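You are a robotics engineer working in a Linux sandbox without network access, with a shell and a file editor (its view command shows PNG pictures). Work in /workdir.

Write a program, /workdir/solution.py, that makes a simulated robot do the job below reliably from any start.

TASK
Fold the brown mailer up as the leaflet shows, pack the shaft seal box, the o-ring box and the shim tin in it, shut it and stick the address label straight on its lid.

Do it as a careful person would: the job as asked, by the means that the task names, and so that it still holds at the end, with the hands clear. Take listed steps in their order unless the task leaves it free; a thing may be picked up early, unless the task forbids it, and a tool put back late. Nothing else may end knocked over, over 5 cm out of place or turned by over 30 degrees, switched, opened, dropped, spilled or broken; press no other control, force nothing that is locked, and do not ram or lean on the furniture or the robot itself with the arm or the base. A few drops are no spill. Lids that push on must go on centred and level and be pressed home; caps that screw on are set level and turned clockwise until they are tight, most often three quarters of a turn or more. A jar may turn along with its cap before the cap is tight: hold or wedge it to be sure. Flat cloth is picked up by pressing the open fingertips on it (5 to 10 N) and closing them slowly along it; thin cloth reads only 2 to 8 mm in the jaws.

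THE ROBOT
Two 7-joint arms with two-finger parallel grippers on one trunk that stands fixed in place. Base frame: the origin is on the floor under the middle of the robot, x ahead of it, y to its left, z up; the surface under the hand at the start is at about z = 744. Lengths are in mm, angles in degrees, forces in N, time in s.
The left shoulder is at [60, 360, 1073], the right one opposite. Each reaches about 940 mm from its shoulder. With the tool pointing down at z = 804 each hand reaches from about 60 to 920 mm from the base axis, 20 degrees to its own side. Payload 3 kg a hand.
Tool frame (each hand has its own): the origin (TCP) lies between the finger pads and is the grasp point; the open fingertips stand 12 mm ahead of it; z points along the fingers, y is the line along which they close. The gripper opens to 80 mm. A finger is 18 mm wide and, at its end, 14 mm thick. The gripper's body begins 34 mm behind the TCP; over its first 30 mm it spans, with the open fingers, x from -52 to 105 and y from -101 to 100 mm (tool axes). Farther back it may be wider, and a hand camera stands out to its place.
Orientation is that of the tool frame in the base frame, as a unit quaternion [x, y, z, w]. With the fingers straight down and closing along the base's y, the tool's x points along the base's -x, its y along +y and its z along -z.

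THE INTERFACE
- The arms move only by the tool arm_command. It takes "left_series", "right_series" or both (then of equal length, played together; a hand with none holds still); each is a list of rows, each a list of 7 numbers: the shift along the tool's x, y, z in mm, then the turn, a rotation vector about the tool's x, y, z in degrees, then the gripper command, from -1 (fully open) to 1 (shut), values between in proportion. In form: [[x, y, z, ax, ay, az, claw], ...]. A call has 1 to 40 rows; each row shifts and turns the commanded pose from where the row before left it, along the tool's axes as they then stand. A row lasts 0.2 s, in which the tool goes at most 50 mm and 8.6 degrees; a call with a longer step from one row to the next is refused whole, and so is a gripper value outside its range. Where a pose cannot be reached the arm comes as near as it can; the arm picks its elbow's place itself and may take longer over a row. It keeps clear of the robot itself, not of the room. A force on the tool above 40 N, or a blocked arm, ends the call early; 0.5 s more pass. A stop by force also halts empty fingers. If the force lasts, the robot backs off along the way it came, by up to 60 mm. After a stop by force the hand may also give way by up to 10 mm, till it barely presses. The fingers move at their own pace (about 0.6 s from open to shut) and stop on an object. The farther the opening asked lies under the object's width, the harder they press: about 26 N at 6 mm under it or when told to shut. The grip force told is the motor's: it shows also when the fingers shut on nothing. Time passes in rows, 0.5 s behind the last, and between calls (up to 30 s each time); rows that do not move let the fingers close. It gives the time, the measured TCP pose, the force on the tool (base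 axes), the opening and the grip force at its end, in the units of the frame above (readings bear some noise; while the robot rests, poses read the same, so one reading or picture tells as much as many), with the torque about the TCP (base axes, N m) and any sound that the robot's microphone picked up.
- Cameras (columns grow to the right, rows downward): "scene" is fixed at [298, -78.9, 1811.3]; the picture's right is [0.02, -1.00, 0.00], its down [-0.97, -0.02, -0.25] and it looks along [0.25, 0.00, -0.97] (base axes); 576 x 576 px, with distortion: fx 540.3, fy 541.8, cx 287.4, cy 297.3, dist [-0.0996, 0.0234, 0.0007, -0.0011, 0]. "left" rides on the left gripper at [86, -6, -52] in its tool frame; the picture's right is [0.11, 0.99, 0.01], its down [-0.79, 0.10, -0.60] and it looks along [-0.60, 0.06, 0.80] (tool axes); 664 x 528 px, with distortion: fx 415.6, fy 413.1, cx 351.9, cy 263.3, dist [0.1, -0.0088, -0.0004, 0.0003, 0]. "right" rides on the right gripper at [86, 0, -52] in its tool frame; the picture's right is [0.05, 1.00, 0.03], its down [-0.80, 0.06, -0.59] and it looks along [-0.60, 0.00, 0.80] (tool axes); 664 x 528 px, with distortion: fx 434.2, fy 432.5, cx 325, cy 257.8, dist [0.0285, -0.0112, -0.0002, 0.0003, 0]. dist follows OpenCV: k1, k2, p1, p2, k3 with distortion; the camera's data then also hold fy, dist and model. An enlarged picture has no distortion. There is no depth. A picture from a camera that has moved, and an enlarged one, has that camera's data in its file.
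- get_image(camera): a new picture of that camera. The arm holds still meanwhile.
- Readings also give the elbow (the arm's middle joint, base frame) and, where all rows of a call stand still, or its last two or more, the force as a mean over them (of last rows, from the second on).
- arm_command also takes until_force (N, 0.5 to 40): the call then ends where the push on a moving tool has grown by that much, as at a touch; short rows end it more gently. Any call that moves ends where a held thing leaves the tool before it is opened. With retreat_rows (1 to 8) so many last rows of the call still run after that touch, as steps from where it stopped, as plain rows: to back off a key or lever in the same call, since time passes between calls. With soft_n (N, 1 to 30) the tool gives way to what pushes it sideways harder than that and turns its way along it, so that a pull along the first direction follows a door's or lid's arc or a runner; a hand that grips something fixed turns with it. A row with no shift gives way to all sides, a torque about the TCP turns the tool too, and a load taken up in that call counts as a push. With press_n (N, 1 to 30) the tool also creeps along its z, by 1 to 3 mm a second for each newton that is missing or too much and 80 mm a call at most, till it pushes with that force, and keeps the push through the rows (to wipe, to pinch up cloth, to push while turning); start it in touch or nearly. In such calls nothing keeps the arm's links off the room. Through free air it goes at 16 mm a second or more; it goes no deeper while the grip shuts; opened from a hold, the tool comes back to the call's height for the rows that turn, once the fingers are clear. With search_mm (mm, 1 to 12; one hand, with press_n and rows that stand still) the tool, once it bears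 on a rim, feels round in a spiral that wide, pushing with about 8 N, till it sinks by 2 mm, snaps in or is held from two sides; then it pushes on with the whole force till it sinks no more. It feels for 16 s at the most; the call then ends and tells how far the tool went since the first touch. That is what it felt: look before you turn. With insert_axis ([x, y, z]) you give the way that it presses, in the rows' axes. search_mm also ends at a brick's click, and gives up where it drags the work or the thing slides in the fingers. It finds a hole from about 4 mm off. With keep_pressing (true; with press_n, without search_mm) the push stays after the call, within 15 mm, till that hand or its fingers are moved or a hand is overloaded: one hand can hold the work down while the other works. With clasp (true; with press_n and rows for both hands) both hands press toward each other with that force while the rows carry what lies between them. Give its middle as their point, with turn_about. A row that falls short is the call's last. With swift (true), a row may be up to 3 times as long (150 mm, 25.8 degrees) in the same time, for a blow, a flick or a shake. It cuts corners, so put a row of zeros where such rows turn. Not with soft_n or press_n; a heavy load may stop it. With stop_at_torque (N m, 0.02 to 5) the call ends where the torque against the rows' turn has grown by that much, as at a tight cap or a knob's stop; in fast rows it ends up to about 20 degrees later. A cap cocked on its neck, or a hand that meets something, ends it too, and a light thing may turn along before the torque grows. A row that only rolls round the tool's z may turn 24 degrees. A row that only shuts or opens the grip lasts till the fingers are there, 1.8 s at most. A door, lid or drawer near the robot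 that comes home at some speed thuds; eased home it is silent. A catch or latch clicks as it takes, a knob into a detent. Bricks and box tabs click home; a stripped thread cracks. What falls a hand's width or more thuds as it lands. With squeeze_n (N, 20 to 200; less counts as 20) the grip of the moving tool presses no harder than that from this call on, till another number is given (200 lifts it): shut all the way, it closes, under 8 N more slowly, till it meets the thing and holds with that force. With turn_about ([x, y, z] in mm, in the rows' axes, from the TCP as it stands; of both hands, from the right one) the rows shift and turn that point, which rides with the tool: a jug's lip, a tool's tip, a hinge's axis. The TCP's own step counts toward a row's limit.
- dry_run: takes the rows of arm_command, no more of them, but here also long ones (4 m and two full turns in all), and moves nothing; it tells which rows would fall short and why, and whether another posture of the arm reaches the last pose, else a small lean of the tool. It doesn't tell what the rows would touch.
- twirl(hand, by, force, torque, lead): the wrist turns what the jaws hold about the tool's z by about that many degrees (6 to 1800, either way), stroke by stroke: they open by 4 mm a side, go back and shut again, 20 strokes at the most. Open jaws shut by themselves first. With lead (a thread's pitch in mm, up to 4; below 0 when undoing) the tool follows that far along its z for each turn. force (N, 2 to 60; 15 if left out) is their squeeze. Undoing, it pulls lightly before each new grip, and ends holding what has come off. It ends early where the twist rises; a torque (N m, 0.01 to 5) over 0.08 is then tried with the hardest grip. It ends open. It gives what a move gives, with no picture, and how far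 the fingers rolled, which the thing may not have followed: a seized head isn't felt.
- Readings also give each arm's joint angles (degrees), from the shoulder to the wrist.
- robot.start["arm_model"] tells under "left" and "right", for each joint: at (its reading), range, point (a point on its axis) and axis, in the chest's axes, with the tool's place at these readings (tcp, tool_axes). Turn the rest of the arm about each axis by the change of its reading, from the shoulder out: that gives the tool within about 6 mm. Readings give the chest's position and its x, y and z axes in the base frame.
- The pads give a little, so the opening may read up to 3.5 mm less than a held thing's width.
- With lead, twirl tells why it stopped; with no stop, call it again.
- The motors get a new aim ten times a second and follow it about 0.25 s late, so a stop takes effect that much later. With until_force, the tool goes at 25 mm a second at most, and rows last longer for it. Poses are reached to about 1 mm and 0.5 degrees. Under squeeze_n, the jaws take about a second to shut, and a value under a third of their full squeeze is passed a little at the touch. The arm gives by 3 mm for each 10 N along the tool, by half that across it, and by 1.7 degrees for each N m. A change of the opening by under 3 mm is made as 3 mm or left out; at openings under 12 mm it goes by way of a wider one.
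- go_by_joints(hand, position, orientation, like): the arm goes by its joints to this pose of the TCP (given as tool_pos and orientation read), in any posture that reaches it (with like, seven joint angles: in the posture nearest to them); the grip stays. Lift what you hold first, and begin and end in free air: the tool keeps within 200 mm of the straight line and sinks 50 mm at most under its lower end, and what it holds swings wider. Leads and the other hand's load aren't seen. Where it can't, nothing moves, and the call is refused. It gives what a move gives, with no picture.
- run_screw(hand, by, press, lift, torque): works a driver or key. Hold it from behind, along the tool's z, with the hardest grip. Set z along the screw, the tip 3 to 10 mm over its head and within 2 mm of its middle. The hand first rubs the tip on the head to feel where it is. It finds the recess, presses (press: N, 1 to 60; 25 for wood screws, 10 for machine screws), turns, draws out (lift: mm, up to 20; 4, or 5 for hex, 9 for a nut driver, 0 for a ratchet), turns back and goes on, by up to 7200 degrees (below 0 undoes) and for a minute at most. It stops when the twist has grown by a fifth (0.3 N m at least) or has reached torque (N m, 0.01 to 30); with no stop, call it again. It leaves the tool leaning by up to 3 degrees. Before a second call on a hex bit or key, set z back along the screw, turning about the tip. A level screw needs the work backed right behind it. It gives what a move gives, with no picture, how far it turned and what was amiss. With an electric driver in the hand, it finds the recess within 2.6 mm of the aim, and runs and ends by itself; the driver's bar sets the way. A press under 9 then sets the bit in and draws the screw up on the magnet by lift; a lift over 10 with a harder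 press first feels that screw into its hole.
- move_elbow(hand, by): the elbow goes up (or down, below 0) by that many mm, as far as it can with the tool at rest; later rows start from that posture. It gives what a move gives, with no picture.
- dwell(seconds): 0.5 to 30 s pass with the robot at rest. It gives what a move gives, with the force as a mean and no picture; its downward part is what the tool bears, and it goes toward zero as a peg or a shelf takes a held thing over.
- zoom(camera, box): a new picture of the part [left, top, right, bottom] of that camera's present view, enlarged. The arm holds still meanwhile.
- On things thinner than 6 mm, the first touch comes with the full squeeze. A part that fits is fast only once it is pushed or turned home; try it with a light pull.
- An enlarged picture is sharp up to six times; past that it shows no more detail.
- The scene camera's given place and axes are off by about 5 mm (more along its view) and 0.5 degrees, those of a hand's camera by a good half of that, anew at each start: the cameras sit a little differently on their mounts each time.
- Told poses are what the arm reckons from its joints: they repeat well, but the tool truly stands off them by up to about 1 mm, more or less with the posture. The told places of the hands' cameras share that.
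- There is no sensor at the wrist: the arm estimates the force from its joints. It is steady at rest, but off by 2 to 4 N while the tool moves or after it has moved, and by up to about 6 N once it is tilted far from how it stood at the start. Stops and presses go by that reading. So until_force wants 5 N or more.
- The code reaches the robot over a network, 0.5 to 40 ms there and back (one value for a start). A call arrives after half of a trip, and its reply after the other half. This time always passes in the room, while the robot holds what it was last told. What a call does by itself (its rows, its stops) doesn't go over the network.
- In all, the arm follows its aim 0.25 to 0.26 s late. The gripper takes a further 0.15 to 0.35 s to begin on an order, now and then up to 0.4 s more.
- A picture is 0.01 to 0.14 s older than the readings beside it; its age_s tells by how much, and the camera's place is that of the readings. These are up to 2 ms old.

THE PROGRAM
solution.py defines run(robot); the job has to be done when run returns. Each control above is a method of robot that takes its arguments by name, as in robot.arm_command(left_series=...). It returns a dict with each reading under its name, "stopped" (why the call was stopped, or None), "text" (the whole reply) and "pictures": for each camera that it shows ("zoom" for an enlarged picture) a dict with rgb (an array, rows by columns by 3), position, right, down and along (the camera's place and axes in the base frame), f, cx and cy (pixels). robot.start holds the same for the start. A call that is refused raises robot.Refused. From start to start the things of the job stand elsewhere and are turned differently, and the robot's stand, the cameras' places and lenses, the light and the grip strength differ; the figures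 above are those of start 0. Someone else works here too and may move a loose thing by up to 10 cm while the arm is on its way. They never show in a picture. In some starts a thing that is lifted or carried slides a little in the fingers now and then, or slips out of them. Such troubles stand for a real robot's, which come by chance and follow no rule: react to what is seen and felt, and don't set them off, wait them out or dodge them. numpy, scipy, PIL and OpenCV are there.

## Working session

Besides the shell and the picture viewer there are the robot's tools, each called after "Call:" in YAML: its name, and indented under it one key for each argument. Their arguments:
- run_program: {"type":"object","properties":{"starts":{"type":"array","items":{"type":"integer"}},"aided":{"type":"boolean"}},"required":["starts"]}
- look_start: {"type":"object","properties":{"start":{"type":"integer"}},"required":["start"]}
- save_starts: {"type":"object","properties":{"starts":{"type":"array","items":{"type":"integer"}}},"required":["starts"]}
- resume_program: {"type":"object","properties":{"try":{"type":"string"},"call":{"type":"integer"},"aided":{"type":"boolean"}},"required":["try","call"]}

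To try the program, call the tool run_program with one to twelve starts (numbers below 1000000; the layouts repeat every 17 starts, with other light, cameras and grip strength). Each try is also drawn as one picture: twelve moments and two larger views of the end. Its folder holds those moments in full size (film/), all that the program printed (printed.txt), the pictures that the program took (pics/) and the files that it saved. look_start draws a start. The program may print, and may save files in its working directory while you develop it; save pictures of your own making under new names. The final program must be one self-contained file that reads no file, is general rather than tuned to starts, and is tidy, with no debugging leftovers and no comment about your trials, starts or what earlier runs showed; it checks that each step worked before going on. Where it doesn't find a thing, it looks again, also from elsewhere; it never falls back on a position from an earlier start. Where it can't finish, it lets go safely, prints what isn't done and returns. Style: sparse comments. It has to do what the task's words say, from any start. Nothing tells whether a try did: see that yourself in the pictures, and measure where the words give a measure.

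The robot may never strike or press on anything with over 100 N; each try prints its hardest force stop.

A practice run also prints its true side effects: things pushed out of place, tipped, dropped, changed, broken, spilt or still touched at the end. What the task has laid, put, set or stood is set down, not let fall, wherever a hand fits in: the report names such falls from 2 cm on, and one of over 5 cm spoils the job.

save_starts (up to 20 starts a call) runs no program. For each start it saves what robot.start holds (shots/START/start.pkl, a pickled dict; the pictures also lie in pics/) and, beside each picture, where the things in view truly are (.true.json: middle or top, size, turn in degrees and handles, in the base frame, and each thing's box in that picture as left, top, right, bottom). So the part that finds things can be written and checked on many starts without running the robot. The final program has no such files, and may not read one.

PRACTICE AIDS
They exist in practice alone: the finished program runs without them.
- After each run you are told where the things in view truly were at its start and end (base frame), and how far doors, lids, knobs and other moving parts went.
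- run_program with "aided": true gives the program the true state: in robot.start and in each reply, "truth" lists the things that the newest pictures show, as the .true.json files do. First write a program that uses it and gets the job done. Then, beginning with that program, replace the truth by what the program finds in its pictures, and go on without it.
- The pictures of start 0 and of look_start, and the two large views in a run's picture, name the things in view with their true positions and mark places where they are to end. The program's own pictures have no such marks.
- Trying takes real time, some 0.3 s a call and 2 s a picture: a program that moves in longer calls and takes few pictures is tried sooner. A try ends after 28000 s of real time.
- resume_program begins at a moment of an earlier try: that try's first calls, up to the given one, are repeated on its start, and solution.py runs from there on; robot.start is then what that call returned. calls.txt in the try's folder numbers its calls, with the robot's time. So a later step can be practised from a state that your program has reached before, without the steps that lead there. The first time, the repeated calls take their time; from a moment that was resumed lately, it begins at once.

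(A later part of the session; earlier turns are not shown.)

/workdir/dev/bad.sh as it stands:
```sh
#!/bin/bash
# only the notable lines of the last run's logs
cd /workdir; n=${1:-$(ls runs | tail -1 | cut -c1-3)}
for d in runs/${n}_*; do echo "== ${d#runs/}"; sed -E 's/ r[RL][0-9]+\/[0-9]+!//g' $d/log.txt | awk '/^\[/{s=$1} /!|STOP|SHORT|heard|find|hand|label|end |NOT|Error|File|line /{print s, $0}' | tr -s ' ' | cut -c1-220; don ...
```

Call:
run_program:
  starts: [3,4,9,10,11,12,13,15,16]
  aided: true

```text
start 3: the program ran to its end; ended at 728 s after 437 calls; force stops 12, the hardest at 62 N; side effects: none; picture: runs/083_start3/film.png
truly, at the start (base frame, mm): brown mailer middle [557.0, -10.0, 749.0], turned 43.0 degrees; shaft seal box middle [350.0, 300.0, 757.0], turned 125.0 degrees; brown mailer inside top [555.0, -7.0, 751.0], turned 43.0 degrees; o-ring box middle [479.0, 342.0, 757.0], turned 1.0 degrees; shim tin middle [562.0, 287.0, 757.0], turned 91.0 degrees; brown mailer left outer wall middle [466.0, -95.0, 749.0], turned to -0.0 degrees (shut 90.0, open 0.0); brown mailer left wall top middle [440.0, -119.0, 749.0], turned to 0.0 degrees (shut 90.0, open 0.0); brown mailer left back ear middle [412.0, -23.0, 749.0], turned to 0.0 degrees (shut 90.0, open 0.0); brown mailer left inner wall middle [415.0, -142.0, 749.0], turned to 0.0 degrees (shut 90.0, open 0.0); brown mailer left front ear middle [533.0, -154.0, 749.0], turned to -0.0 degrees (shut 90.0, open 0.0); brown mailer back wall middle [496.0, 57.0, 749.0], turned to -0.0 degrees (shut 90.0, open 0.0); brown mailer front wall middle [619.0, -76.0, 749.0], turned to 0.0 degrees (shut 90.0, open 0.0); brown mailer left lid wing middle [358.0, 51.0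, 749.0], turned to 0.0 degrees (shut 90.0, open 0.0); brown mailer lid middle [436.0, 122.0, 749.0], turned to -0.0 degrees (shut 90.0, open 0.0); brown mailer tuck flap middle [378.0, 184.0, 749.0], turned to -0.0 degrees (shut 90.0, open 0.0); brown mailer right lid wing middle [513.0, 194.0, 749.0], turned to 0.0 degrees (shut 90.0, open 0.0)
truly, at the end (base frame, mm): brown mailer middle [409.0, 16.0, 790.0], turned -66.0 degrees; shaft seal box middle [440.0, 499.0, 757.0], turned 125.0 degrees; brown mailer inside top [413.0, 18.0, 789.0], turned -66.0 degrees; o-ring box middle [479.0, 342.0, 757.0], turned 1.0 degrees; shim tin middle [558.0, 501.0, 757.0], turned 91.0 degrees; address label middle [513.0, -346.0, 823.0], turned -117.0 degrees; brown mailer right front ear middle [438.0, -72.0, 847.0], turned to 85.9 degrees (shut 90.0, open 0.0); brown mailer right wall top middle [495.0, -93.0, 826.0], turned to 49.4 degrees (shut 90.0, open 0.0); brown mailer right inner wall middle [493.0, -63.0, 838.0], turned to 58.5 degrees (shut 90.0, open 0.0); brown mailer right outer wall middle [470.0, -82.0, 806.0], turned to 48.6 degrees (shut 90.0, open 0.0); brown mailer front wall middle [379.0, 2.0, 859.0], turned to 67.9 degrees (shut 90.0, open 0.0); label feeder middle [549.0, -364.0, 785.0], turned -117.0 degrees; brown mailer left lid wing middle [501.0, 173.0, 794.0], turned to 3.4 degrees (shut 90.0, open 0.0); brown mailer left inner wall middle [331.0, 194.0, 795.0], turned to 0.6 degrees (shut 90.0, open 0.0); brown mailer left front ear middle [332.0, 108.0, 859.0], turned to 2.7 degrees (shut 90.0, open 0.0); brown mailer right back ear middle [515.0, -38.0, 775.0], turned to 83.9 degrees (shut 90.0, open 0.0)
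truly, parts that move: brown mailer left outer wall turns from 90 (shut) to 0 (open) degrees: -0 at the start, -0 to 2.3 on the way, 0.6 at the end; brown mailer left wall top turns from 90 (shut) to 0 (open) degrees: 0 at the start, -0.2 to 3 on the way, 0.7 at the end; brown mailer left back ear turns from 90 (shut) to 0 (open) degrees: 0 at the start, -41.6 to 1.8 on the way, -4.5 at the end; brown mailer left inner wall turns from 90 (shut) to 0 (open) degrees: 0 at the start, 0 to 2.6 on the way, 0.6 at the end; brown mailer left front ear turns from 90 (shut) to 0 (open) degrees: -0 at the start, -0 to 2.7 on the way, 2.7 at the end; brown mailer back wall turns from 90 (shut) to 0 (open) degrees: -0 at the start, -0 to 151.6 on the way, 41.5 at the end; brown mailer front wall turns from 90 (shut) to 0 (open) degrees: 0 at the start, 0 to 127.2 on the way, 67.9 at the end; brown mailer left lid wing turns from 90 (shut) to 0 (open) degrees: 0 at the start, -0.5 to 3.4 on the way, 3.4 at the end

start 4: the program ran to its end; ended at 973 s after 660 calls; force stops 1, the hardest at 40 N; side effects: none; picture: runs/083_start4/film.png
truly, at the start (base frame, mm): brown mailer middle [380.0, -17.0, 735.0], turned -104.0 degrees; shaft seal box middle [433.0, 348.0, 743.0], turned 133.0 degrees; brown mailer inside top [384.0, -18.0, 737.0], turned -104.0 degrees; o-ring box middle [620.0, 299.0, 742.0], turned 139.0 degrees; shim tin middle [624.0, 193.0, 743.0], turned 170.0 degrees; address label middle [527.0, -319.0, 809.0], turned -120.0 degrees; brown mailer right lid wing middle [529.0, -162.0, 735.0], turned to 0.0 degrees (shut 90.0, open 0.0); brown mailer lid middle [554.0, -60.0, 735.0], turned to -0.0 degrees (shut 90.0, open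 0.0); brown mailer back wall middle [468.0, -39.0, 735.0], turned to -0.0 degrees (shut 90.0, open 0.0); brown mailer right back ear middle [438.0, -151.0, 735.0], turned to 0.0 degrees (shut 90.0, open 0.0); brown mailer tuck flap middle [637.0, -81.0, 735.0], turned to -0.0 degrees (shut 90.0, open 0.0); brown mailer left lid wing middle [580.0, 42.0, 735.0], turned to 0.0 degrees (shut 90.0, open 0.0); label feeder middle [562.0, -339.0, 771.0], turned -120.0 degrees; brown mailer right outer wall middle [350.0, -138.0, 735.0], turned to -0.0 degrees (shut 90.0, open 0.0); brown mailer left back ear middle [494.0, 74.0, 735.0], turned to 0.0 degrees (shut 90.0, open 0.0); brown mailer left inner wall middle [427.0, 172.0, 735.0], turned to 0.0 degrees (shut 90.0, open 0.0)
truly, at the end (base frame, mm): brown mailer middle [502.0, -50.0, 735.0], turned -106.0 degrees; address label middle [493.0, -67.0, 797.0], turned -106.0 degrees; label feeder middle [562.0, -339.0, 771.0], turned -120.0 degrees; brown mailer left wall top middle [527.0, 37.0, 799.0], turned to 84.6 degrees (shut 90.0, open 0.0); brown mailer right wall top middle [476.0, -136.0, 799.0], turned to 82.4 degrees (shut 90.0, open 0.0); brown mailer left outer wall middle [528.0, 40.0, 767.0], turned to 89.6 degrees (shut 90.0, open 0.0); brown mailer left lid wing middle [526.0, 29.0, 773.0], turned to 89.1 degrees (shut 90.0, open 0.0); brown mailer left inner wall middle [526.0, 33.0, 768.0], turned to 94.7 degrees (shut 90.0, open 0.0); brown mailer right outer wall middle [475.0, -139.0, 767.0], turned to 89.6 degrees (shut 90.0, open 0.0); brown mailer right lid wing middle [479.0, -129.0, 773.0], turned to 89.4 degrees (shut 90.0, open 0.0); brown mailer right inner wall middle [477.0, -133.0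, 768.0], turned to 96.9 degrees (shut 90.0, open 0.0); brown mailer lid middle [502.0, -50.0, 796.0], turned to 91.5 degrees (shut 90.0, open 0.0); brown mailer front wall middle [445.0, -33.0, 766.0], turned to 89.4 degrees (shut 90.0, open 0.0); brown mailer tuck flap middle [448.0, -34.0, 766.0], turned to 88.1 degrees (shut 90.0, open 0.0); brown mailer back wall middle [558.0, -66.0, 767.0], turned to 90.8 degrees (shut 90.0, open 0.0)
truly, parts that move: brown mailer right lid wing turns from 90 (shut) to 0 (open) degrees: 0 at the start, 0 to 151.8 on the way, 89.4 at the end; brown mailer lid turns from 90 (shut) to 0 (open) degrees: -0 at the start, -116.1 to 91.5 on the way, 91.5 at the end; brown mailer back wall turns from 90 (shut) to 0 (open) degrees: -0 at the start, -0 to 152.4 on the way, 90.8 at the end; brown mailer right back ear turns from 90 (shut) to 0 (open) degrees: 0 at the start, -44.7 to 151.4 on the way, 89.5 at the end; brown mailer tuck flap turns from 90 (shut) to 0 (open) degrees: -0 at the start, -0.3 to 133.3 on the way, 88.1 at the end; brown mailer left lid wing turns from 90 (shut) to 0 (open) degrees: 0 at the start, -0.7 to 151.1 on the way, 89.1 at the end; brown mailer right outer wall turns from 90 (shut) to 0 (open) degrees: -0 at the start, -0.3 to 90.4 on the way, 89.6 at the end; brown mailer left back ear turns from 90 (shut) to 0 (open) degrees: 0 at the start, -44.7 to 151 on the way, 89.5 at the end

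start 9: the program ran to its end; ended at 973 s after 658 calls; force stops 1, the hardest at 61 N; side effects: none; picture: runs/083_start9/film.png
truly, at the start (base frame, mm): brown mailer middle [428.0, 21.0, 747.0], turned -133.0 degrees; shaft seal box middle [662.0, 98.0, 755.0], turned -39.0 degrees; brown mailer inside top [431.0, 19.0, 749.0], turned -133.0 degrees; o-ring box middle [685.0, 197.0, 754.0], turned 125.0 degrees; shim tin middle [495.0, 338.0, 754.0], turned -146.0 degrees; address label middle [561.0, -312.0, 821.0], turned -131.0 degrees; brown mailer tuck flap middle [623.0, -158.0, 747.0], turned to -0.0 degrees (shut 90.0, open 0.0); label feeder middle [592.0, -338.0, 783.0], turned -131.0 degrees; brown mailer lid middle [560.0, -100.0, 747.0], turned to -0.0 degrees (shut 90.0, open 0.0); brown mailer right lid wing middle [489.0, -178.0, 747.0], turned to 0.0 degrees (shut 90.0, open 0.0); brown mailer left lid wing middle [632.0, -23.0, 747.0], turned to 0.0 degrees (shut 90.0, open 0.0); mailer leaflet middle [870.0, -139.0, 878.0], turned -103.0 degrees; brown mailer back wall middle [495.0, -40.0, 747.0], turned to -0.0 degrees (shut 90.0, open 0.0); brown mailer right back ear middle [415.0, -124.0, 747.0], turned to 0.0 degrees (shut 90.0, open 0.0); brown mailer left back ear middle [572.0, 46.0, 747.0], turned to 0.0 degrees (shut 90.0, open 0.0); brown mailer left inner wall middle [559.0, 164.0, 747.0], turned to 0.0 degrees (shut 90.0, open 0.0)
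truly, at the end (base frame, mm): brown mailer middle [529.0, 39.0, 747.0], turned -106.0 degrees; address label middle [526.0, 19.0, 810.0], turned -106.0 degrees; label feeder middle [592.0, -338.0, 783.0], turned -131.0 degrees; brown mailer left wall top middle [555.0, 126.0, 810.0], turned to 85.1 degrees (shut 90.0, open 0.0); brown mailer right wall top middle [504.0, -48.0, 811.0], turned to 81.0 degrees (shut 90.0, open 0.0); brown mailer left front ear middle [523.0, 135.0, 778.0], turned to 89.5 degrees (shut 90.0, open 0.0); brown mailer left outer wall middle [556.0, 129.0, 779.0], turned to 89.6 degrees (shut 90.0, open 0.0); brown mailer left lid wing middle [553.0, 117.0, 784.0], turned to 90.6 degrees (shut 90.0, open 0.0); brown mailer left inner wall middle [554.0, 122.0, 780.0], turned to 94.3 degrees (shut 90.0, open 0.0); brown mailer right outer wall middle [503.0, -51.0, 779.0], turned to 89.6 degrees (shut 90.0, open 0.0); brown mailer right lid wing middle [507.0, -40.0, 784.0], turned to 89.1 degrees (shut 90.0, open 0.0); brown mailer right inner wall middle [505.0, -44.0, 780.0], turned to 98.3 degrees (shut 90.0, open 0.0); brown mailer lid middle [530.0, 39.0, 808.0], turned to 91.5 degrees (shut 90.0, open 0.0); brown mailer front wall middle [472.0, 56.0, 778.0], turned to 89.4 degrees (shut 90.0, open 0.0); brown mailer tuck flap middle [475.0, 55.0, 777.0], turned to 88.1 degrees (shut 90.0, open 0.0); brown mailer back wall middle [585.0, 22.0, 779.0], turned to 90.8 degrees (shut 90.0, open 0.0)
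truly, parts that move: brown mailer tuck flap turns from 90 (shut) to 0 (open) degrees: -0 at the start, -3.8 to 133.2 on the way, 88.1 at the end; brown mailer lid turns from 90 (shut) to 0 (open) degrees: -0 at the start, -116.4 to 91.5 on the way, 91.5 at the end; brown mailer right lid wing turns from 90 (shut) to 0 (open) degrees: 0 at the start, 0 to 148.2 on the way, 89.1 at the end; brown mailer left lid wing turns from 90 (shut) to 0 (open) degrees: 0 at the start, -0.6 to 155.8 on the way, 90.6 at the end; brown mailer back wall turns from 90 (shut) to 0 (open) degrees: -0 at the start, -0 to 150 on the way, 90.8 at the end; brown mailer right back ear turns from 90 (shut) to 0 (open) degrees: 0 at the start, -35 to 150.5 on the way, 89.5 at the end; brown mailer left back ear turns from 90 (shut) to 0 (open) degrees: 0 at the start, -35 to 153.6 on the way, 89.5 at the end; brown mailer left inner wall turns from 90 (shut) to 0 (open) degrees: 0 at the start, 0 to 110.3 on the way, 94.3 at the end

start 10: the program ran to its end; ended at 921 s after 613 calls; force stops 0; side effects: none; picture: runs/083_start10/film.png
truly, at the start (base frame, mm): brown mailer middle [544.0, -34.0, 748.0], turned -107.0 degrees; shaft seal box middle [747.0, 170.0, 756.0], turned 139.0 degrees; brown mailer inside top [548.0, -35.0, 750.0], turned -107.0 degrees; o-ring box middle [519.0, 348.0, 756.0], turned 135.0 degrees; shim tin middle [700.0, 289.0, 756.0], turned 71.0 degrees; address label middle [570.0, -322.0, 822.0], turned -106.0 degrees; brown mailer right back ear middle [595.0, -171.0, 748.0], turned to 0.0 degrees (shut 90.0, open 0.0); brown mailer right outer wall middle [507.0, -153.0, 748.0], turned to -0.0 degrees (shut 90.0, open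 0.0); brown mailer right wall top middle [497.0, -186.0, 748.0], turned to 0.0 degrees (shut 90.0, open 0.0); label feeder middle [609.0, -333.0, 784.0], turned -106.0 degrees; brown mailer right lid wing middle [685.0, -188.0, 748.0], turned to 0.0 degrees (shut 90.0, open 0.0); brown mailer right inner wall middle [486.0, -219.0, 748.0], turned to 0.0 degrees (shut 90.0, open 0.0); brown mailer back wall middle [631.0, -61.0, 748.0], turned to -0.0 degrees (shut 90.0, open 0.0); brown mailer lid middle [716.0, -87.0, 748.0], turned to -0.0 degrees (shut 90.0, open 0.0); brown mailer right front ear middle [424.0, -118.0, 748.0], turned to -0.0 degrees (shut 90.0, open 0.0); brown mailer left inner wall middle [602.0, 152.0, 748.0], turned to 0.0 degrees (shut 90.0, open 0.0)
truly, at the end (base frame, mm): brown mailer middle [528.0, 11.0, 748.0], turned -106.0 degrees; address label middle [521.0, -8.0, 811.0], turned -106.0 degrees; label feeder middle [609.0, -333.0, 784.0], turned -106.0 degrees; brown mailer left wall top middle [553.0, 97.0, 812.0], turned to 81.6 degrees (shut 90.0, open 0.0); brown mailer right wall top middle [503.0, -76.0, 812.0], turned to 80.6 degrees (shut 90.0, open 0.0); brown mailer left front ear middle [521.0, 106.0, 779.0], turned to 89.5 degrees (shut 90.0, open 0.0); brown mailer left outer wall middle [554.0, 100.0, 780.0], turned to 89.6 degrees (shut 90.0, open 0.0); brown mailer left lid wing middle [552.0, 89.0, 786.0], turned to 89.1 degrees (shut 90.0, open 0.0); brown mailer left inner wall middle [552.0, 94.0, 781.0], turned to 97.7 degrees (shut 90.0, open 0.0); brown mailer right outer wall middle [502.0, -79.0, 780.0], turned to 89.6 degrees (shut 90.0, open 0.0); brown mailer right lid wing middle [506.0, -69.0, 786.0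], turned to 90.0 degrees (shut 90.0, open 0.0); brown mailer right inner wall middle [504.0, -73.0, 781.0], turned to 98.6 degrees (shut 90.0, open 0.0); brown mailer lid middle [529.0, 10.0, 809.0], turned to 91.5 degrees (shut 90.0, open 0.0); brown mailer front wall middle [471.0, 27.0, 780.0], turned to 89.4 degrees (shut 90.0, open 0.0); brown mailer tuck flap middle [474.0, 26.0, 779.0], turned to 88.1 degrees (shut 90.0, open 0.0); brown mailer back wall middle [584.0, -6.0, 780.0], turned to 90.8 degrees (shut 90.0, open 0.0)
truly, parts that move: brown mailer right back ear turns from 90 (shut) to 0 (open) degrees: 0 at the start, -32.2 to 150.1 on the way, 89.5 at the end; brown mailer right outer wall turns from 90 (shut) to 0 (open) degrees: -0 at the start, -0 to 90.4 on the way, 89.6 at the end; brown mailer right wall top turns from 90 (shut) to 0 (open) degrees: 0 at the start, -0.1 to 94.9 on the way, 80.6 at the end; brown mailer right lid wing turns from 90 (shut) to 0 (open) degrees: 0 at the start, 0 to 153.1 on the way, 90 at the end; brown mailer right inner wall turns from 90 (shut) to 0 (open) degrees: 0 at the start, 0 to 110.8 on the way, 98.6 at the end; brown mailer back wall turns from 90 (shut) to 0 (open) degrees: -0 at the start, -0.1 to 149.2 on the way, 90.8 at the end; brown mailer lid turns from 90 (shut) to 0 (open) degrees: -0 at the start, -115.3 to 91.5 on the way, 91.5 at the end; brown mailer right front ear turns from 90 (shut) to 0 (open) degrees: -0 at the start, -0 to 152.4 on the way, 89.5 at the end

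start 11: the program ran to its end; ended at 909 s after 597 calls; force stops 1, the hardest at 40 N; side effects: none; picture: runs/083_start11/film.png
truly, at the start (base frame, mm): brown mailer middle [562.0, -6.0, 743.0], turned -120.0 degrees; shaft seal box middle [830.0, 296.0, 750.0], turned 180.0 degrees; brown mailer inside top [566.0, -8.0, 744.0], turned -120.0 degrees; o-ring box middle [757.0, 395.0, 750.0], turned -178.0 degrees; shim tin middle [783.0, 175.0, 749.0], turned -115.0 degrees; address label middle [566.0, -310.0, 816.0], turned -92.0 degrees; brown mailer right outer wall middle [499.0, -114.0, 743.0], turned to -0.0 degrees (shut 90.0, open 0.0); brown mailer right wall top middle [481.0, -144.0, 743.0], turned to 0.0 degrees (shut 90.0, open 0.0); brown mailer right back ear middle [580.0, -151.0, 743.0], turned to 0.0 degrees (shut 90.0, open 0.0); brown mailer right inner wall middle [464.0, -173.0, 743.0], turned to 0.0 degrees (shut 90.0, open 0.0); brown mailer right front ear middle [426.0, -61.0, 743.0], turned to -0.0 degrees (shut 90.0, open 0.0); brown mailer back wall middle [640.0, -52.0, 743.0], turned to -0.0 degrees (shut 90.0, open 0.0); brown mailer front wall middle [484.0, 40.0, 743.0], turned to 0.0 degrees (shut 90.0, open 0.0); brown mailer right lid wing middle [664.0, -188.0, 743.0], turned to 0.0 degrees (shut 90.0, open 0.0); brown mailer left front ear middle [544.0, 139.0, 743.0], turned to -0.0 degrees (shut 90.0, open 0.0); label feeder middle [606.0, -312.0, 779.0], turned -92.0 degrees
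truly, at the end (base frame, mm): brown mailer middle [529.0, 9.0, 743.0], turned -105.0 degrees; address label middle [530.0, -14.0, 806.0], turned -106.0 degrees; label feeder middle [606.0, -312.0, 779.0], turned -92.0 degrees; brown mailer left wall top middle [553.0, 96.0, 806.0], turned to 85.2 degrees (shut 90.0, open 0.0); brown mailer right wall top middle [505.0, -77.0, 806.0], turned to 81.5 degrees (shut 90.0, open 0.0); brown mailer left front ear middle [521.0, 105.0, 773.0], turned to 89.5 degrees (shut 90.0, open 0.0); brown mailer left outer wall middle [554.0, 100.0, 775.0], turned to 89.6 degrees (shut 90.0, open 0.0); brown mailer left lid wing middle [551.0, 89.0, 780.0], turned to 89.1 degrees (shut 90.0, open 0.0); brown mailer left inner wall middle [552.0, 93.0, 775.0], turned to 94.1 degrees (shut 90.0, open 0.0); brown mailer right outer wall middle [504.0, -81.0, 775.0], turned to 89.6 degrees (shut 90.0, open 0.0); brown mailer right lid wing middle [507.0, -70.0, 780.0], turned to 89.1 degrees (shut 90.0, open 0.0); brown mailer right inner wall middle [506.0, -74.0, 776.0], turned to 97.7 degrees (shut 90.0, open 0.0); brown mailer right front ear middle [473.0, -69.0, 773.0], turned to 89.5 degrees (shut 90.0, open 0.0); brown mailer lid middle [529.0, 9.0, 803.0], turned to 91.2 degrees (shut 90.0, open 0.0); brown mailer front wall middle [472.0, 25.0, 774.0], turned to 89.3 degrees (shut 90.0, open 0.0); brown mailer tuck flap middle [474.0, 24.0, 773.0], turned to 88.4 degrees (shut 90.0, open 0.0)
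truly, parts that move: brown mailer right outer wall turns from 90 (shut) to 0 (open) degrees: -0 at the start, -0 to 90.4 on the way, 89.6 at the end; brown mailer right wall top turns from 90 (shut) to 0 (open) degrees: 0 at the start, 0 to 96.7 on the way, 81.5 at the end; brown mailer right back ear turns from 90 (shut) to 0 (open) degrees: 0 at the start, -33.9 to 149.9 on the way, 89.5 at the end; brown mailer right inner wall turns from 90 (shut) to 0 (open) degrees: 0 at the start, 0 to 109.7 on the way, 97.7 at the end; brown mailer right front ear turns from 90 (shut) to 0 (open) degrees: -0 at the start, -0 to 151.4 on the way, 89.5 at the end; brown mailer back wall turns from 90 (shut) to 0 (open) degrees: -0 at the start, -0 to 149.7 on the way, 91.1 at the end; brown mailer front wall turns from 90 (shut) to 0 (open) degrees: 0 at the start, -0.1 to 127.9 on the way, 89.3 at the end; brown mailer right lid wing turns from 90 (shut) to 0 (open) degrees: 0 at the start, 0 to 149.9 on the way, 89.1 at the end

start 12: the program ran to its end; ended at 978 s after 641 calls; force stops 1, the hardest at 40 N; side effects: none; picture: runs/083_start12/film.png
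truly, at the start (base frame, mm): brown mailer middle [430.0, -71.0, 734.0], turned -106.0 degrees; shaft seal box middle [740.0, 35.0, 741.0], turned 50.0 degrees; brown mailer inside top [434.0, -72.0, 735.0], turned -106.0 degrees; o-ring box middle [686.0, 101.0, 741.0], turned -1.0 degrees; shim tin middle [547.0, 313.0, 741.0], turned -61.0 degrees; address label middle [523.0, -415.0, 807.0], turned -83.0 degrees; brown mailer right back ear middle [485.0, -207.0, 734.0], turned to 0.0 degrees (shut 90.0, open 0.0); brown mailer right lid wing middle [575.0, -221.0, 734.0], turned to 0.0 degrees (shut 90.0, open 0.0); label feeder middle [563.0, -410.0, 770.0], turned -83.0 degrees; brown mailer right wall top middle [387.0, -225.0, 734.0], turned to 0.0 degrees (shut 90.0, open 0.0); brown mailer right outer wall middle [396.0, -191.0, 734.0], turned to -0.0 degrees (shut 90.0, open 0.0); brown mailer right inner wall middle [378.0, -258.0, 734.0], turned to 0.0 degrees (shut 90.0, open 0.0); brown mailer back wall middle [517.0, -95.0, 734.0], turned to -0.0 degrees (shut 90.0, open 0.0); brown mailer lid middle [603.0, -119.0, 734.0], turned to -0.0 degrees (shut 90.0, open 0.0); brown mailer tuck flap middle [685.0, -142.0, 734.0], turned to -0.0 degrees (shut 90.0, open 0.0); brown mailer right front ear middle [313.0, -159.0, 734.0], turned to -0.0 degrees (shut 90.0, open 0.0)
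truly, at the end (base frame, mm): brown mailer middle [499.0, 43.0, 734.0], turned -120.0 degrees; address label middle [488.0, 26.0, 796.0], turned -120.0 degrees; brown mailer left wall top middle [545.0, 121.0, 797.0], turned to 82.3 degrees (shut 90.0, open 0.0); label feeder middle [563.0, -410.0, 770.0], turned -83.0 degrees; brown mailer left front ear middle [516.0, 137.0, 764.0], turned to 89.5 degrees (shut 90.0, open 0.0); brown mailer right wall top middle [454.0, -35.0, 797.0], turned to 88.1 degrees (shut 90.0, open 0.0); brown mailer left lid wing middle [541.0, 114.0, 771.0], turned to 89.1 degrees (shut 90.0, open 0.0); brown mailer left outer wall middle [546.0, 124.0, 766.0], turned to 89.6 degrees (shut 90.0, open 0.0); brown mailer left inner wall middle [543.0, 117.0, 767.0], turned to 97.0 degrees (shut 90.0, open 0.0); brown mailer right outer wall middle [452.0, -38.0, 766.0], turned to 89.6 degrees (shut 90.0, open 0.0); brown mailer right lid wing middle [459.0, -29.0, 771.0], turned to 89.4 degrees (shut 90.0, open 0.0); brown mailer right inner wall middle [456.0, -32.0, 766.0], turned to 91.2 degrees (shut 90.0, open 0.0); brown mailer lid middle [500.0, 42.0, 794.0], turned to 91.3 degrees (shut 90.0, open 0.0); brown mailer front wall middle [448.0, 73.0, 765.0], turned to 89.4 degrees (shut 90.0, open 0.0); brown mailer tuck flap middle [451.0, 71.0, 764.0], turned to 88.3 degrees (shut 90.0, open 0.0); brown mailer back wall middle [550.0, 13.0, 765.0], turned to 91.0 degrees (shut 90.0, open 0.0)
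truly, parts that move: brown mailer right back ear turns from 90 (shut) to 0 (open) degrees: 0 at the start, -33.4 to 149.4 on the way, 89.5 at the end; brown mailer right lid wing turns from 90 (shut) to 0 (open) degrees: 0 at the start, 0 to 152.6 on the way, 89.4 at the end; brown mailer right wall top turns from 90 (shut) to 0 (open) degrees: 0 at the start, 0 to 98.6 on the way, 88.1 at the end; brown mailer right outer wall turns from 90 (shut) to 0 (open) degrees: -0 at the start, -0 to 90.4 on the way, 89.6 at the end; brown mailer right inner wall turns from 90 (shut) to 0 (open) degrees: 0 at the start, 0 to 109.9 on the way, 91.2 at the end; brown mailer back wall turns from 90 (shut) to 0 (open) degrees: -0 at the start, -0 to 149.6 on the way, 91 at the end; brown mailer lid turns from 90 (shut) to 0 (open) degrees: -0 at the start, -116.2 to 91.4 on the way, 91.3 at the end; brown mailer tuck flap turns from 90 (shut) to 0 (open) degrees: -0 at the start, -8.4 to 133.7 on the way, 88.3 at the end

start 13: the program ran to its end; ended at 932 s after 612 calls; force stops 0; side effects: none; picture: runs/083_start13/film.png
truly, at the start (base frame, mm): brown mailer middle [561.0, -80.0, 739.0], turned -61.0 degrees; shaft seal box middle [776.0, 191.0, 747.0], turned -49.0 degrees; brown mailer inside top [565.0, -78.0, 741.0], turned -61.0 degrees; o-ring box middle [508.0, 229.0, 746.0], turned -28.0 degrees; shim tin middle [658.0, 246.0, 746.0], turned 53.0 degrees; address label middle [679.0, -348.0, 813.0], turned -109.0 degrees; brown mailer right front ear middle [540.0, -224.0, 739.0], turned to -0.0 degrees (shut 90.0, open 0.0); brown mailer front wall middle [482.0, -123.0, 739.0], turned to 0.0 degrees (shut 90.0, open 0.0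); brown mailer right outer wall middle [622.0, -189.0, 739.0], turned to -0.0 degrees (shut 90.0, open 0.0); brown mailer right wall top middle [639.0, -219.0, 739.0], turned to 0.0 degrees (shut 90.0, open 0.0); brown mailer right inner wall middle [655.0, -249.0, 739.0], turned to 0.0 degrees (shut 90.0, open 0.0); brown mailer right back ear middle [696.0, -138.0, 739.0], turned to 0.0 degrees (shut 90.0, open 0.0); brown mailer back wall middle [641.0, -36.0, 739.0], turned to -0.0 degrees (shut 90.0, open 0.0); brown mailer left front ear middle [427.0, -21.0, 739.0], turned to -0.0 degrees (shut 90.0, open 0.0); brown mailer left lid wing middle [668.0, 100.0, 739.0], turned to 0.0 degrees (shut 90.0, open 0.0); brown mailer left outer wall middle [501.0, 30.0, 739.0], turned to -0.0 degrees (shut 90.0, open 0.0)
truly, at the end (base frame, mm): brown mailer middle [529.0, 38.0, 739.0], turned -106.0 degrees; address label middle [527.0, 19.0, 802.0], turned -106.0 degrees; brown mailer left wall top middle [553.0, 125.0, 803.0], turned to 81.9 degrees (shut 90.0, open 0.0); brown mailer right wall top middle [505.0, -49.0, 803.0], turned to 82.3 degrees (shut 90.0, open 0.0); brown mailer left front ear middle [521.0, 134.0, 770.0], turned to 89.5 degrees (shut 90.0, open 0.0); brown mailer left outer wall middle [554.0, 128.0, 771.0], turned to 89.6 degrees (shut 90.0, open 0.0); brown mailer left lid wing middle [552.0, 117.0, 777.0], turned to 89.4 degrees (shut 90.0, open 0.0); brown mailer left inner wall middle [552.0, 122.0, 772.0], turned to 97.4 degrees (shut 90.0, open 0.0); brown mailer right outer wall middle [504.0, -52.0, 771.0], turned to 89.6 degrees (shut 90.0, open 0.0); brown mailer right lid wing middle [508.0, -41.0, 777.0], turned to 89.1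 degrees (shut 90.0, open 0.0); brown mailer right inner wall middle [506.0, -45.0, 772.0], turned to 97.0 degrees (shut 90.0, open 0.0); label feeder middle [717.0, -361.0, 775.0], turned -109.0 degrees; brown mailer lid middle [530.0, 38.0, 800.0], turned to 91.5 degrees (shut 90.0, open 0.0); brown mailer front wall middle [472.0, 54.0, 771.0], turned to 89.4 degrees (shut 90.0, open 0.0); brown mailer tuck flap middle [475.0, 53.0, 770.0], turned to 88.1 degrees (shut 90.0, open 0.0); brown mailer back wall middle [585.0, 23.0, 771.0], turned to 90.8 degrees (shut 90.0, open 0.0)
truly, parts that move: brown mailer right front ear turns from 90 (shut) to 0 (open) degrees: -0 at the start, -0 to 150 on the way, 89.5 at the end; brown mailer front wall turns from 90 (shut) to 0 (open) degrees: 0 at the start, 0 to 127.9 on the way, 89.4 at the end; brown mailer right outer wall turns from 90 (shut) to 0 (open) degrees: -0 at the start, -0 to 90.4 on the way, 89.6 at the end; brown mailer right wall top turns from 90 (shut) to 0 (open) degrees: 0 at the start, 0 to 83.7 on the way, 82.3 at the end; brown mailer right inner wall turns from 90 (shut) to 0 (open) degrees: 0 at the start, 0 to 113.2 on the way, 97 at the end; brown mailer right back ear turns from 90 (shut) to 0 (open) degrees: 0 at the start, -31.8 to 150.8 on the way, 89.5 at the end; brown mailer back wall turns from 90 (shut) to 0 (open) degrees: -0 at the start, -0 to 149.2 on the way, 90.8 at the end; brown mailer left front ear turns from 90 (shut) to 0 (open) degrees: -0 at the start, -0 to 152 on the way, 89.5 at the end

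start 15: the program ran to its end; ended at 908 s after 599 calls; force stops 1, the hardest at 45 N; side effects: none; picture: runs/083_start15/film.png
truly, at the start (base frame, mm): brown mailer middle [474.0, 74.0, 745.0], turned -68.0 degrees; shaft seal box middle [616.0, 368.0, 752.0], turned 80.0 degrees; brown mailer inside top [478.0, 76.0, 746.0], turned -68.0 degrees; o-ring box middle [500.0, 524.0, 752.0], turned 4.0 degrees; shim tin middle [378.0, 438.0, 752.0], turned 157.0 degrees; address label middle [635.0, -177.0, 819.0], turned -94.0 degrees; brown mailer right back ear middle [601.0, 1.0, 745.0], turned to 0.0 degrees (shut 90.0, open 0.0); label feeder middle [676.0, -180.0, 781.0], turned -94.0 degrees; brown mailer right wall top middle [535.0, -73.0, 745.0], turned to 0.0 degrees (shut 90.0, open 0.0); brown mailer right outer wall middle [522.0, -41.0, 745.0], turned to -0.0 degrees (shut 90.0, open 0.0); brown mailer right inner wall middle [548.0, -105.0, 745.0], turned to 0.0 degrees (shut 90.0, open 0.0); brown mailer right lid wing middle [681.0, 46.0, 745.0], turned to 0.0 degrees (shut 90.0, open 0.0); brown mailer left inner wall middle [400.0, 254.0, 745.0], turned to 0.0 degrees (shut 90.0, open 0.0); brown mailer left wall top middle [413.0, 222.0, 745.0], turned to 0.0 degrees (shut 90.0, open 0.0); brown mailer back wall middle [558.0, 109.0, 745.0], turned to -0.0 degrees (shut 90.0, open 0.0); brown mailer left outer wall middle [426.0, 190.0, 745.0], turned to -0.0 degrees (shut 90.0, open 0.0)
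truly, at the end (base frame, mm): brown mailer middle [525.0, 39.0, 745.0], turned -107.0 degrees; address label middle [521.0, 21.0, 807.0], turned -107.0 degrees; brown mailer left wall top middle [551.0, 126.0, 808.0], turned to 85.6 degrees (shut 90.0, open 0.0); brown mailer right wall top middle [500.0, -47.0, 809.0], turned to 79.7 degrees (shut 90.0, open 0.0); label feeder middle [676.0, -180.0, 781.0], turned -94.0 degrees; brown mailer left outer wall middle [552.0, 129.0, 777.0], turned to 89.6 degrees (shut 90.0, open 0.0); brown mailer left lid wing middle [550.0, 118.0, 782.0], turned to 89.1 degrees (shut 90.0, open 0.0); brown mailer left inner wall middle [550.0, 122.0, 778.0], turned to 93.7 degrees (shut 90.0, open 0.0); brown mailer right outer wall middle [499.0, -51.0, 777.0], turned to 89.6 degrees (shut 90.0, open 0.0); brown mailer right lid wing middle [503.0, -40.0, 782.0], turned to 89.1 degrees (shut 90.0, open 0.0); brown mailer right inner wall middle [501.0, -44.0, 778.0], turned to 99.6 degrees (shut 90.0, open 0.0); brown mailer lid middle [526.0, 39.0, 806.0], turned to 91.4 degrees (shut 90.0, open 0.0); brown mailer front wall middle [469.0, 56.0, 776.0], turned to 89.4 degrees (shut 90.0, open 0.0); brown mailer tuck flap middle [472.0, 55.0, 775.0], turned to 88.2 degrees (shut 90.0, open 0.0); brown mailer back wall middle [582.0, 23.0, 777.0], turned to 90.9 degrees (shut 90.0, open 0.0)
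truly, parts that move: brown mailer right back ear turns from 90 (shut) to 0 (open) degrees: 0 at the start, -32.4 to 150.1 on the way, 89.5 at the end; brown mailer right wall top turns from 90 (shut) to 0 (open) degrees: 0 at the start, 0 to 94 on the way, 79.7 at the end; brown mailer right outer wall turns from 90 (shut) to 0 (open) degrees: -0 at the start, -0 to 90.4 on the way, 89.6 at the end; brown mailer right inner wall turns from 90 (shut) to 0 (open) degrees: 0 at the start, 0 to 109.2 on the way, 99.6 at the end; brown mailer right lid wing turns from 90 (shut) to 0 (open) degrees: 0 at the start, 0 to 148.3 on the way, 89.1 at the end; brown mailer left inner wall turns from 90 (shut) to 0 (open) degrees: 0 at the start, -0.1 to 109.9 on the way, 93.7 at the end; brown mailer left wall top turns from 90 (shut) to 0 (open) degrees: 0 at the start, -0.2 to 98.9 on the way, 85.6 at the end; brown mailer back wall turns from 90 (shut) to 0 (open) degrees: -0 at the start, -0 to 149.3 on the way, 90.9 at the end

start 16: the program ran to its end; ended at 140 s after 82 calls; force stops 0; side effects: none; picture: runs/083_start16/film.png
truly, at the start (base frame, mm): brown mailer middle [581.0, 110.0, 742.0], turned -67.0 degrees; shaft seal box middle [753.0, 467.0, 750.0], turned 95.0 degrees; brown mailer inside top [585.0, 112.0, 743.0], turned -67.0 degrees; o-ring box middle [635.0, 385.0, 748.0], turned 128.0 degrees; shim tin middle [528.0, 385.0, 749.0], turned -80.0 degrees; address label middle [738.0, -91.0, 815.0], turned -117.0 degrees; brown mailer left inner wall middle [507.0, 289.0, 742.0], turned to 0.0 degrees (shut 90.0, open 0.0); brown mailer right front ear middle [544.0, -32.0, 742.0], turned to -0.0 degrees (shut 90.0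, open 0.0); brown mailer front wall middle [498.0, 75.0, 742.0], turned to 0.0 degrees (shut 90.0, open 0.0); brown mailer left wall top middle [520.0, 258.0, 742.0], turned to 0.0 degrees (shut 90.0, open 0.0); brown mailer left back ear middle [619.0, 252.0, 742.0], turned to 0.0 degrees (shut 90.0, open 0.0); brown mailer left outer wall middle [533.0, 225.0, 742.0], turned to -0.0 degrees (shut 90.0, open 0.0); brown mailer right outer wall middle [630.0, -5.0, 742.0], turned to -0.0 degrees (shut 90.0, open 0.0); brown mailer right wall top middle [643.0, -38.0, 742.0], turned to 0.0 degrees (shut 90.0, open 0.0); brown mailer right inner wall middle [656.0, -69.0, 742.0], turned to 0.0 degrees (shut 90.0, open 0.0); brown mailer left lid wing middle [707.0, 277.0, 742.0], turned to 0.0 degrees (shut 90.0, open 0.0)
truly, at the end (base frame, mm): brown mailer middle [581.0, 110.0, 742.0], turned -67.0 degrees; shaft seal box middle [753.0, 467.0, 750.0], turned 95.0 degrees; brown mailer inside top [585.0, 112.0, 743.0], turned -67.0 degrees; o-ring box middle [635.0, 385.0, 748.0], turned 128.0 degrees; shim tin middle [528.0, 385.0, 749.0], turned -80.0 degrees; address label middle [738.0, -91.0, 815.0], turned -117.0 degrees; brown mailer right front ear middle [544.0, -32.0, 742.0], turned to -0.0 degrees (shut 90.0, open 0.0); brown mailer right inner wall middle [656.0, -69.0, 742.0], turned to 0.0 degrees (shut 90.0, open 0.0); brown mailer left inner wall middle [507.0, 289.0, 742.0], turned to 0.0 degrees (shut 90.0, open 0.0); brown mailer right wall top middle [643.0, -38.0, 742.0], turned to 0.0 degrees (shut 90.0, open 0.0); label feeder middle [774.0, -109.0, 778.0], turned -117.0 degrees; brown mailer left wall top middle [520.0, 258.0, 742.0],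 turned to 0.0 degrees (shut 90.0, open 0.0); brown mailer right outer wall middle [630.0, -5.0, 742.0], turned to -0.0 degrees (shut 90.0, open 0.0); brown mailer left back ear middle [619.0, 252.0, 742.0], turned to 0.0 degrees (shut 90.0, open 0.0); brown mailer left outer wall middle [533.0, 225.0, 742.0], turned to -0.0 degrees (shut 90.0, open 0.0); brown mailer left lid wing middle [707.0, 277.0, 742.0], turned to 0.0 degrees (shut 90.0, open 0.0)
truly, parts that move: brown mailer left inner wall turns from 90 (shut) to 0 (open) degrees: 0 at the start, 0 to 0 on the way, 0 at the end; brown mailer right front ear turns from 90 (shut) to 0 (open) degrees: -0 at the start, -0 to -0 on the way, -0 at the end; brown mailer front wall turns from 90 (shut) to 0 (open) degrees: 0 at the start, 0 to 0 on the way, 0 at the end; brown mailer left wall top turns from 90 (shut) to 0 (open) degrees: 0 at the start, 0 to 0 on the way, 0 at the end; brown mailer left back ear turns from 90 (shut) to 0 (open) degrees: 0 at the start, 0 to 0 on the way, 0 at the end; brown mailer left outer wall turns from 90 (shut) to 0 (open) degrees: -0 at the start, -0 to -0 on the way, -0 at the end; brown mailer right outer wall turns from 90 (shut) to 0 (open) degrees: -0 at the start, -0 to -0 on the way, -0 at the end; brown mailer right wall top turns from 90 (shut) to 0 (open) degrees: 0 at the start, 0 to 0 on the way, 0 at the end
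```

```bash
cd /workdir && dev/bad.sh 083 2>&1 | head -120
```

```text
== 083_start10
[0] #46 find o-ring box True err (2,-1,0,0) size (-2,-3,-1)
[12] #573 in hand [ 0.4 0.5 -0. 0. -44.2] 0.87 87 -1 0
[13] label [ 19.6 -2. -179.9] [20.2 -1.5 0. ]
[13] end #613 t920 cpu 58 real 1375
== 083_start11
[2] #131 STOP row 18 (right hand): 40 N 
[8] #436 STOP row 4 (left hand): the held thing left the tool
[12] #557 in hand [ -0.7 9.1 0.5 0.3 -42.1] 0.99 87 -1 0
[13] label [ 21.5 7. 180. ] [22. 6.9 -1. ]
[13] end #597 t909 cpu 57 real 1277
== 083_start12
[1] #56 STOP row 12 (left hand): the held thing left the tool
[1] #58 !! the o-ring box slipped out clear_for make_room
[1] #66 find o-ring box False 
[3] #258 STOP row 2 (right hand): 40 N 
[12] #605 in hand [ -1.1 1.5 0.4 -1.7 -42.7] 0.87 83 -1 35
[13] label [ 19.2 -0.8 -179.8] [20.2 -1. 0. ]
[13] end #641 t978 cpu 65 real 1428
== 083_start13
[4] #323 look 0.89 B88/90 L-11/-15! T17 feL84/84 beL84
[12] #575 in hand [ 1. 4. 0.5 -0.2 -41.4] 0.97 87 1 0
[13] label [ 18.5 1.8 -179.6] [18.8 3.3 0. ]
[13] end #612 t932 cpu 65 real 1312
== 083_start15
[3] #225 STOP row 2 (right hand): 45 N 
[12] #562 in hand [ 1.4 2.7 0.3 -0.2 -42.8] 0.88 86 1 0
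[13] label [ 19.1 0. -179.7] [18.4 1.4 0. ]
[13] end #599 t908 cpu 58 real 1351
== 083_start16
[0] #27 !! a pose is out of reach calibrate go
[0] #51 !! a pose is out of reach calibrate go
[0] #78 !! a pose is out of reach calibrate go
[0] NOT DONE
[0] end #81 t140 cpu 10 real 100
== 083_start3
[1] #97 STOP row 6 (right hand): 40 N 
[1] #168 STOP row 4 (left hand): 40 N 
[1] #169 STOP row 9 (left hand): 41 N 
[1] #170 STOP row 9 (left hand): 42 N 
[1] #171 STOP row 9 (left hand): 43 N 
[1] #171 !! an arm is blocked slide
[1] #172 STOP row 3 (left hand): 59 N 
[1] #173 STOP row 4 (left hand): 46 N 
[1] #174 STOP row 8 (left hand): 42 N 
[1] #175 STOP row 9 (left hand): 45 N 
[1] #175 !! an arm is blocked stand_back travel go
[2] #249 STOP row 20 (left hand): 62 N 
[2] #251 STOP row 6 (left hand): 40 N 
[3] #364 !! the side wall's tabs did not click home
[3] #394 look 0.98,0.98 B89/90 L7/4 T8 feR84/86 beR100/87!
[3] #425 !! the side wall's tabs did not click home
[3] #427 SHORT [('left', '(35,-2,-21,139,-150,-33,103)', 'row 6: joint 6 at its end (1 is at the shoulder); short by 19.0 mm and 1.0 degrees)')]
[3] #427 !! a pose was out of reach stand_back travel go move <lambda>
[3] #428 STOP row 4 (left hand): 52 N 
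[3] #433 look 0.05,0.06,0.10,0.22,0.19,0.19 ERR[ 7.5 -39.7 -5.6] t41 F86/68! beR100/84! sR51/49
[3] #437 !! the mailer is not seen as expected
[3] end #437 t728 cpu 73 real 953
== 083_start4
[2] #178 STOP row 18 (right hand): 40 N 
[4] #368 look 0.99 sR94/90! sL47
[12] #618 in hand [ 1.7 -0.5 -0.2 -0.3 -45.4] 0.81 86 -1 0
[13] label [ 16.6 -3.7 -179.3] [18.8 -4. 0. ]
[13] end #660 t973 cpu 70 real 1387
== 083_start9
[0] #48 find o-ring box True err (0,-2,1,0) size (-3,-2,1)
[2] #139 STOP row 10 (left hand): the held thing left the tool
[2] #141 !! the shim tin slipped out take clear_for make_room
[3] #263 STOP row 2 (right hand): 61 N 
[12] #621 in hand [ 1.3 3.5 0.3 -0.2 -42.6] 0.87 87 1 0
[13] label [ 18.9 2.2 -179.4] [20.1 2.6 0. ]
[13] end #658 t973 cpu 69 real 1392
```

```bash
cd /workdir && wc -l src/* && ls runs | tail -12 && cat dev/bad.sh dev/mv.sh
```

```text
  210 src/a_geom.py
  288 src/b_arms.py
  228 src/c_vision.py
  343 src/d_scripts.py
  492 src/e_bench.py
  369 src/f_job.py
 1930 total
082_start6
082_start7
082_start9
083_start10
083_start11
083_start12
083_start13
083_start15
083_start16
083_start3
083_start4
083_start9
#!/bin/bash
# only the notable lines of the last run's logs
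cd /workdir; n=${1:-$(ls runs | tail -1 | cut -c1-3)}
for d in runs/${n}_*; do echo "== ${d#runs/}"; sed -E 's/ r[RL][0-9]+\/[0-9]+!//g' $d/log.txt | awk '/^\[/{s=$1} /!|STOP|SHORT|heard|find|hand|label|end |NOT|Error|File|line /{print s, $0}' | tr -s ' ' | cut -c1-220; done
#!/bin/bash
awk -v a=$2 -v b=$3 '{n=substr($1,2)+0; if(n>=a&&n<=b)print}' /workdir/runs/$1/moves.txt | sed 's/-0\b/0/g' | cut -c1-200
```

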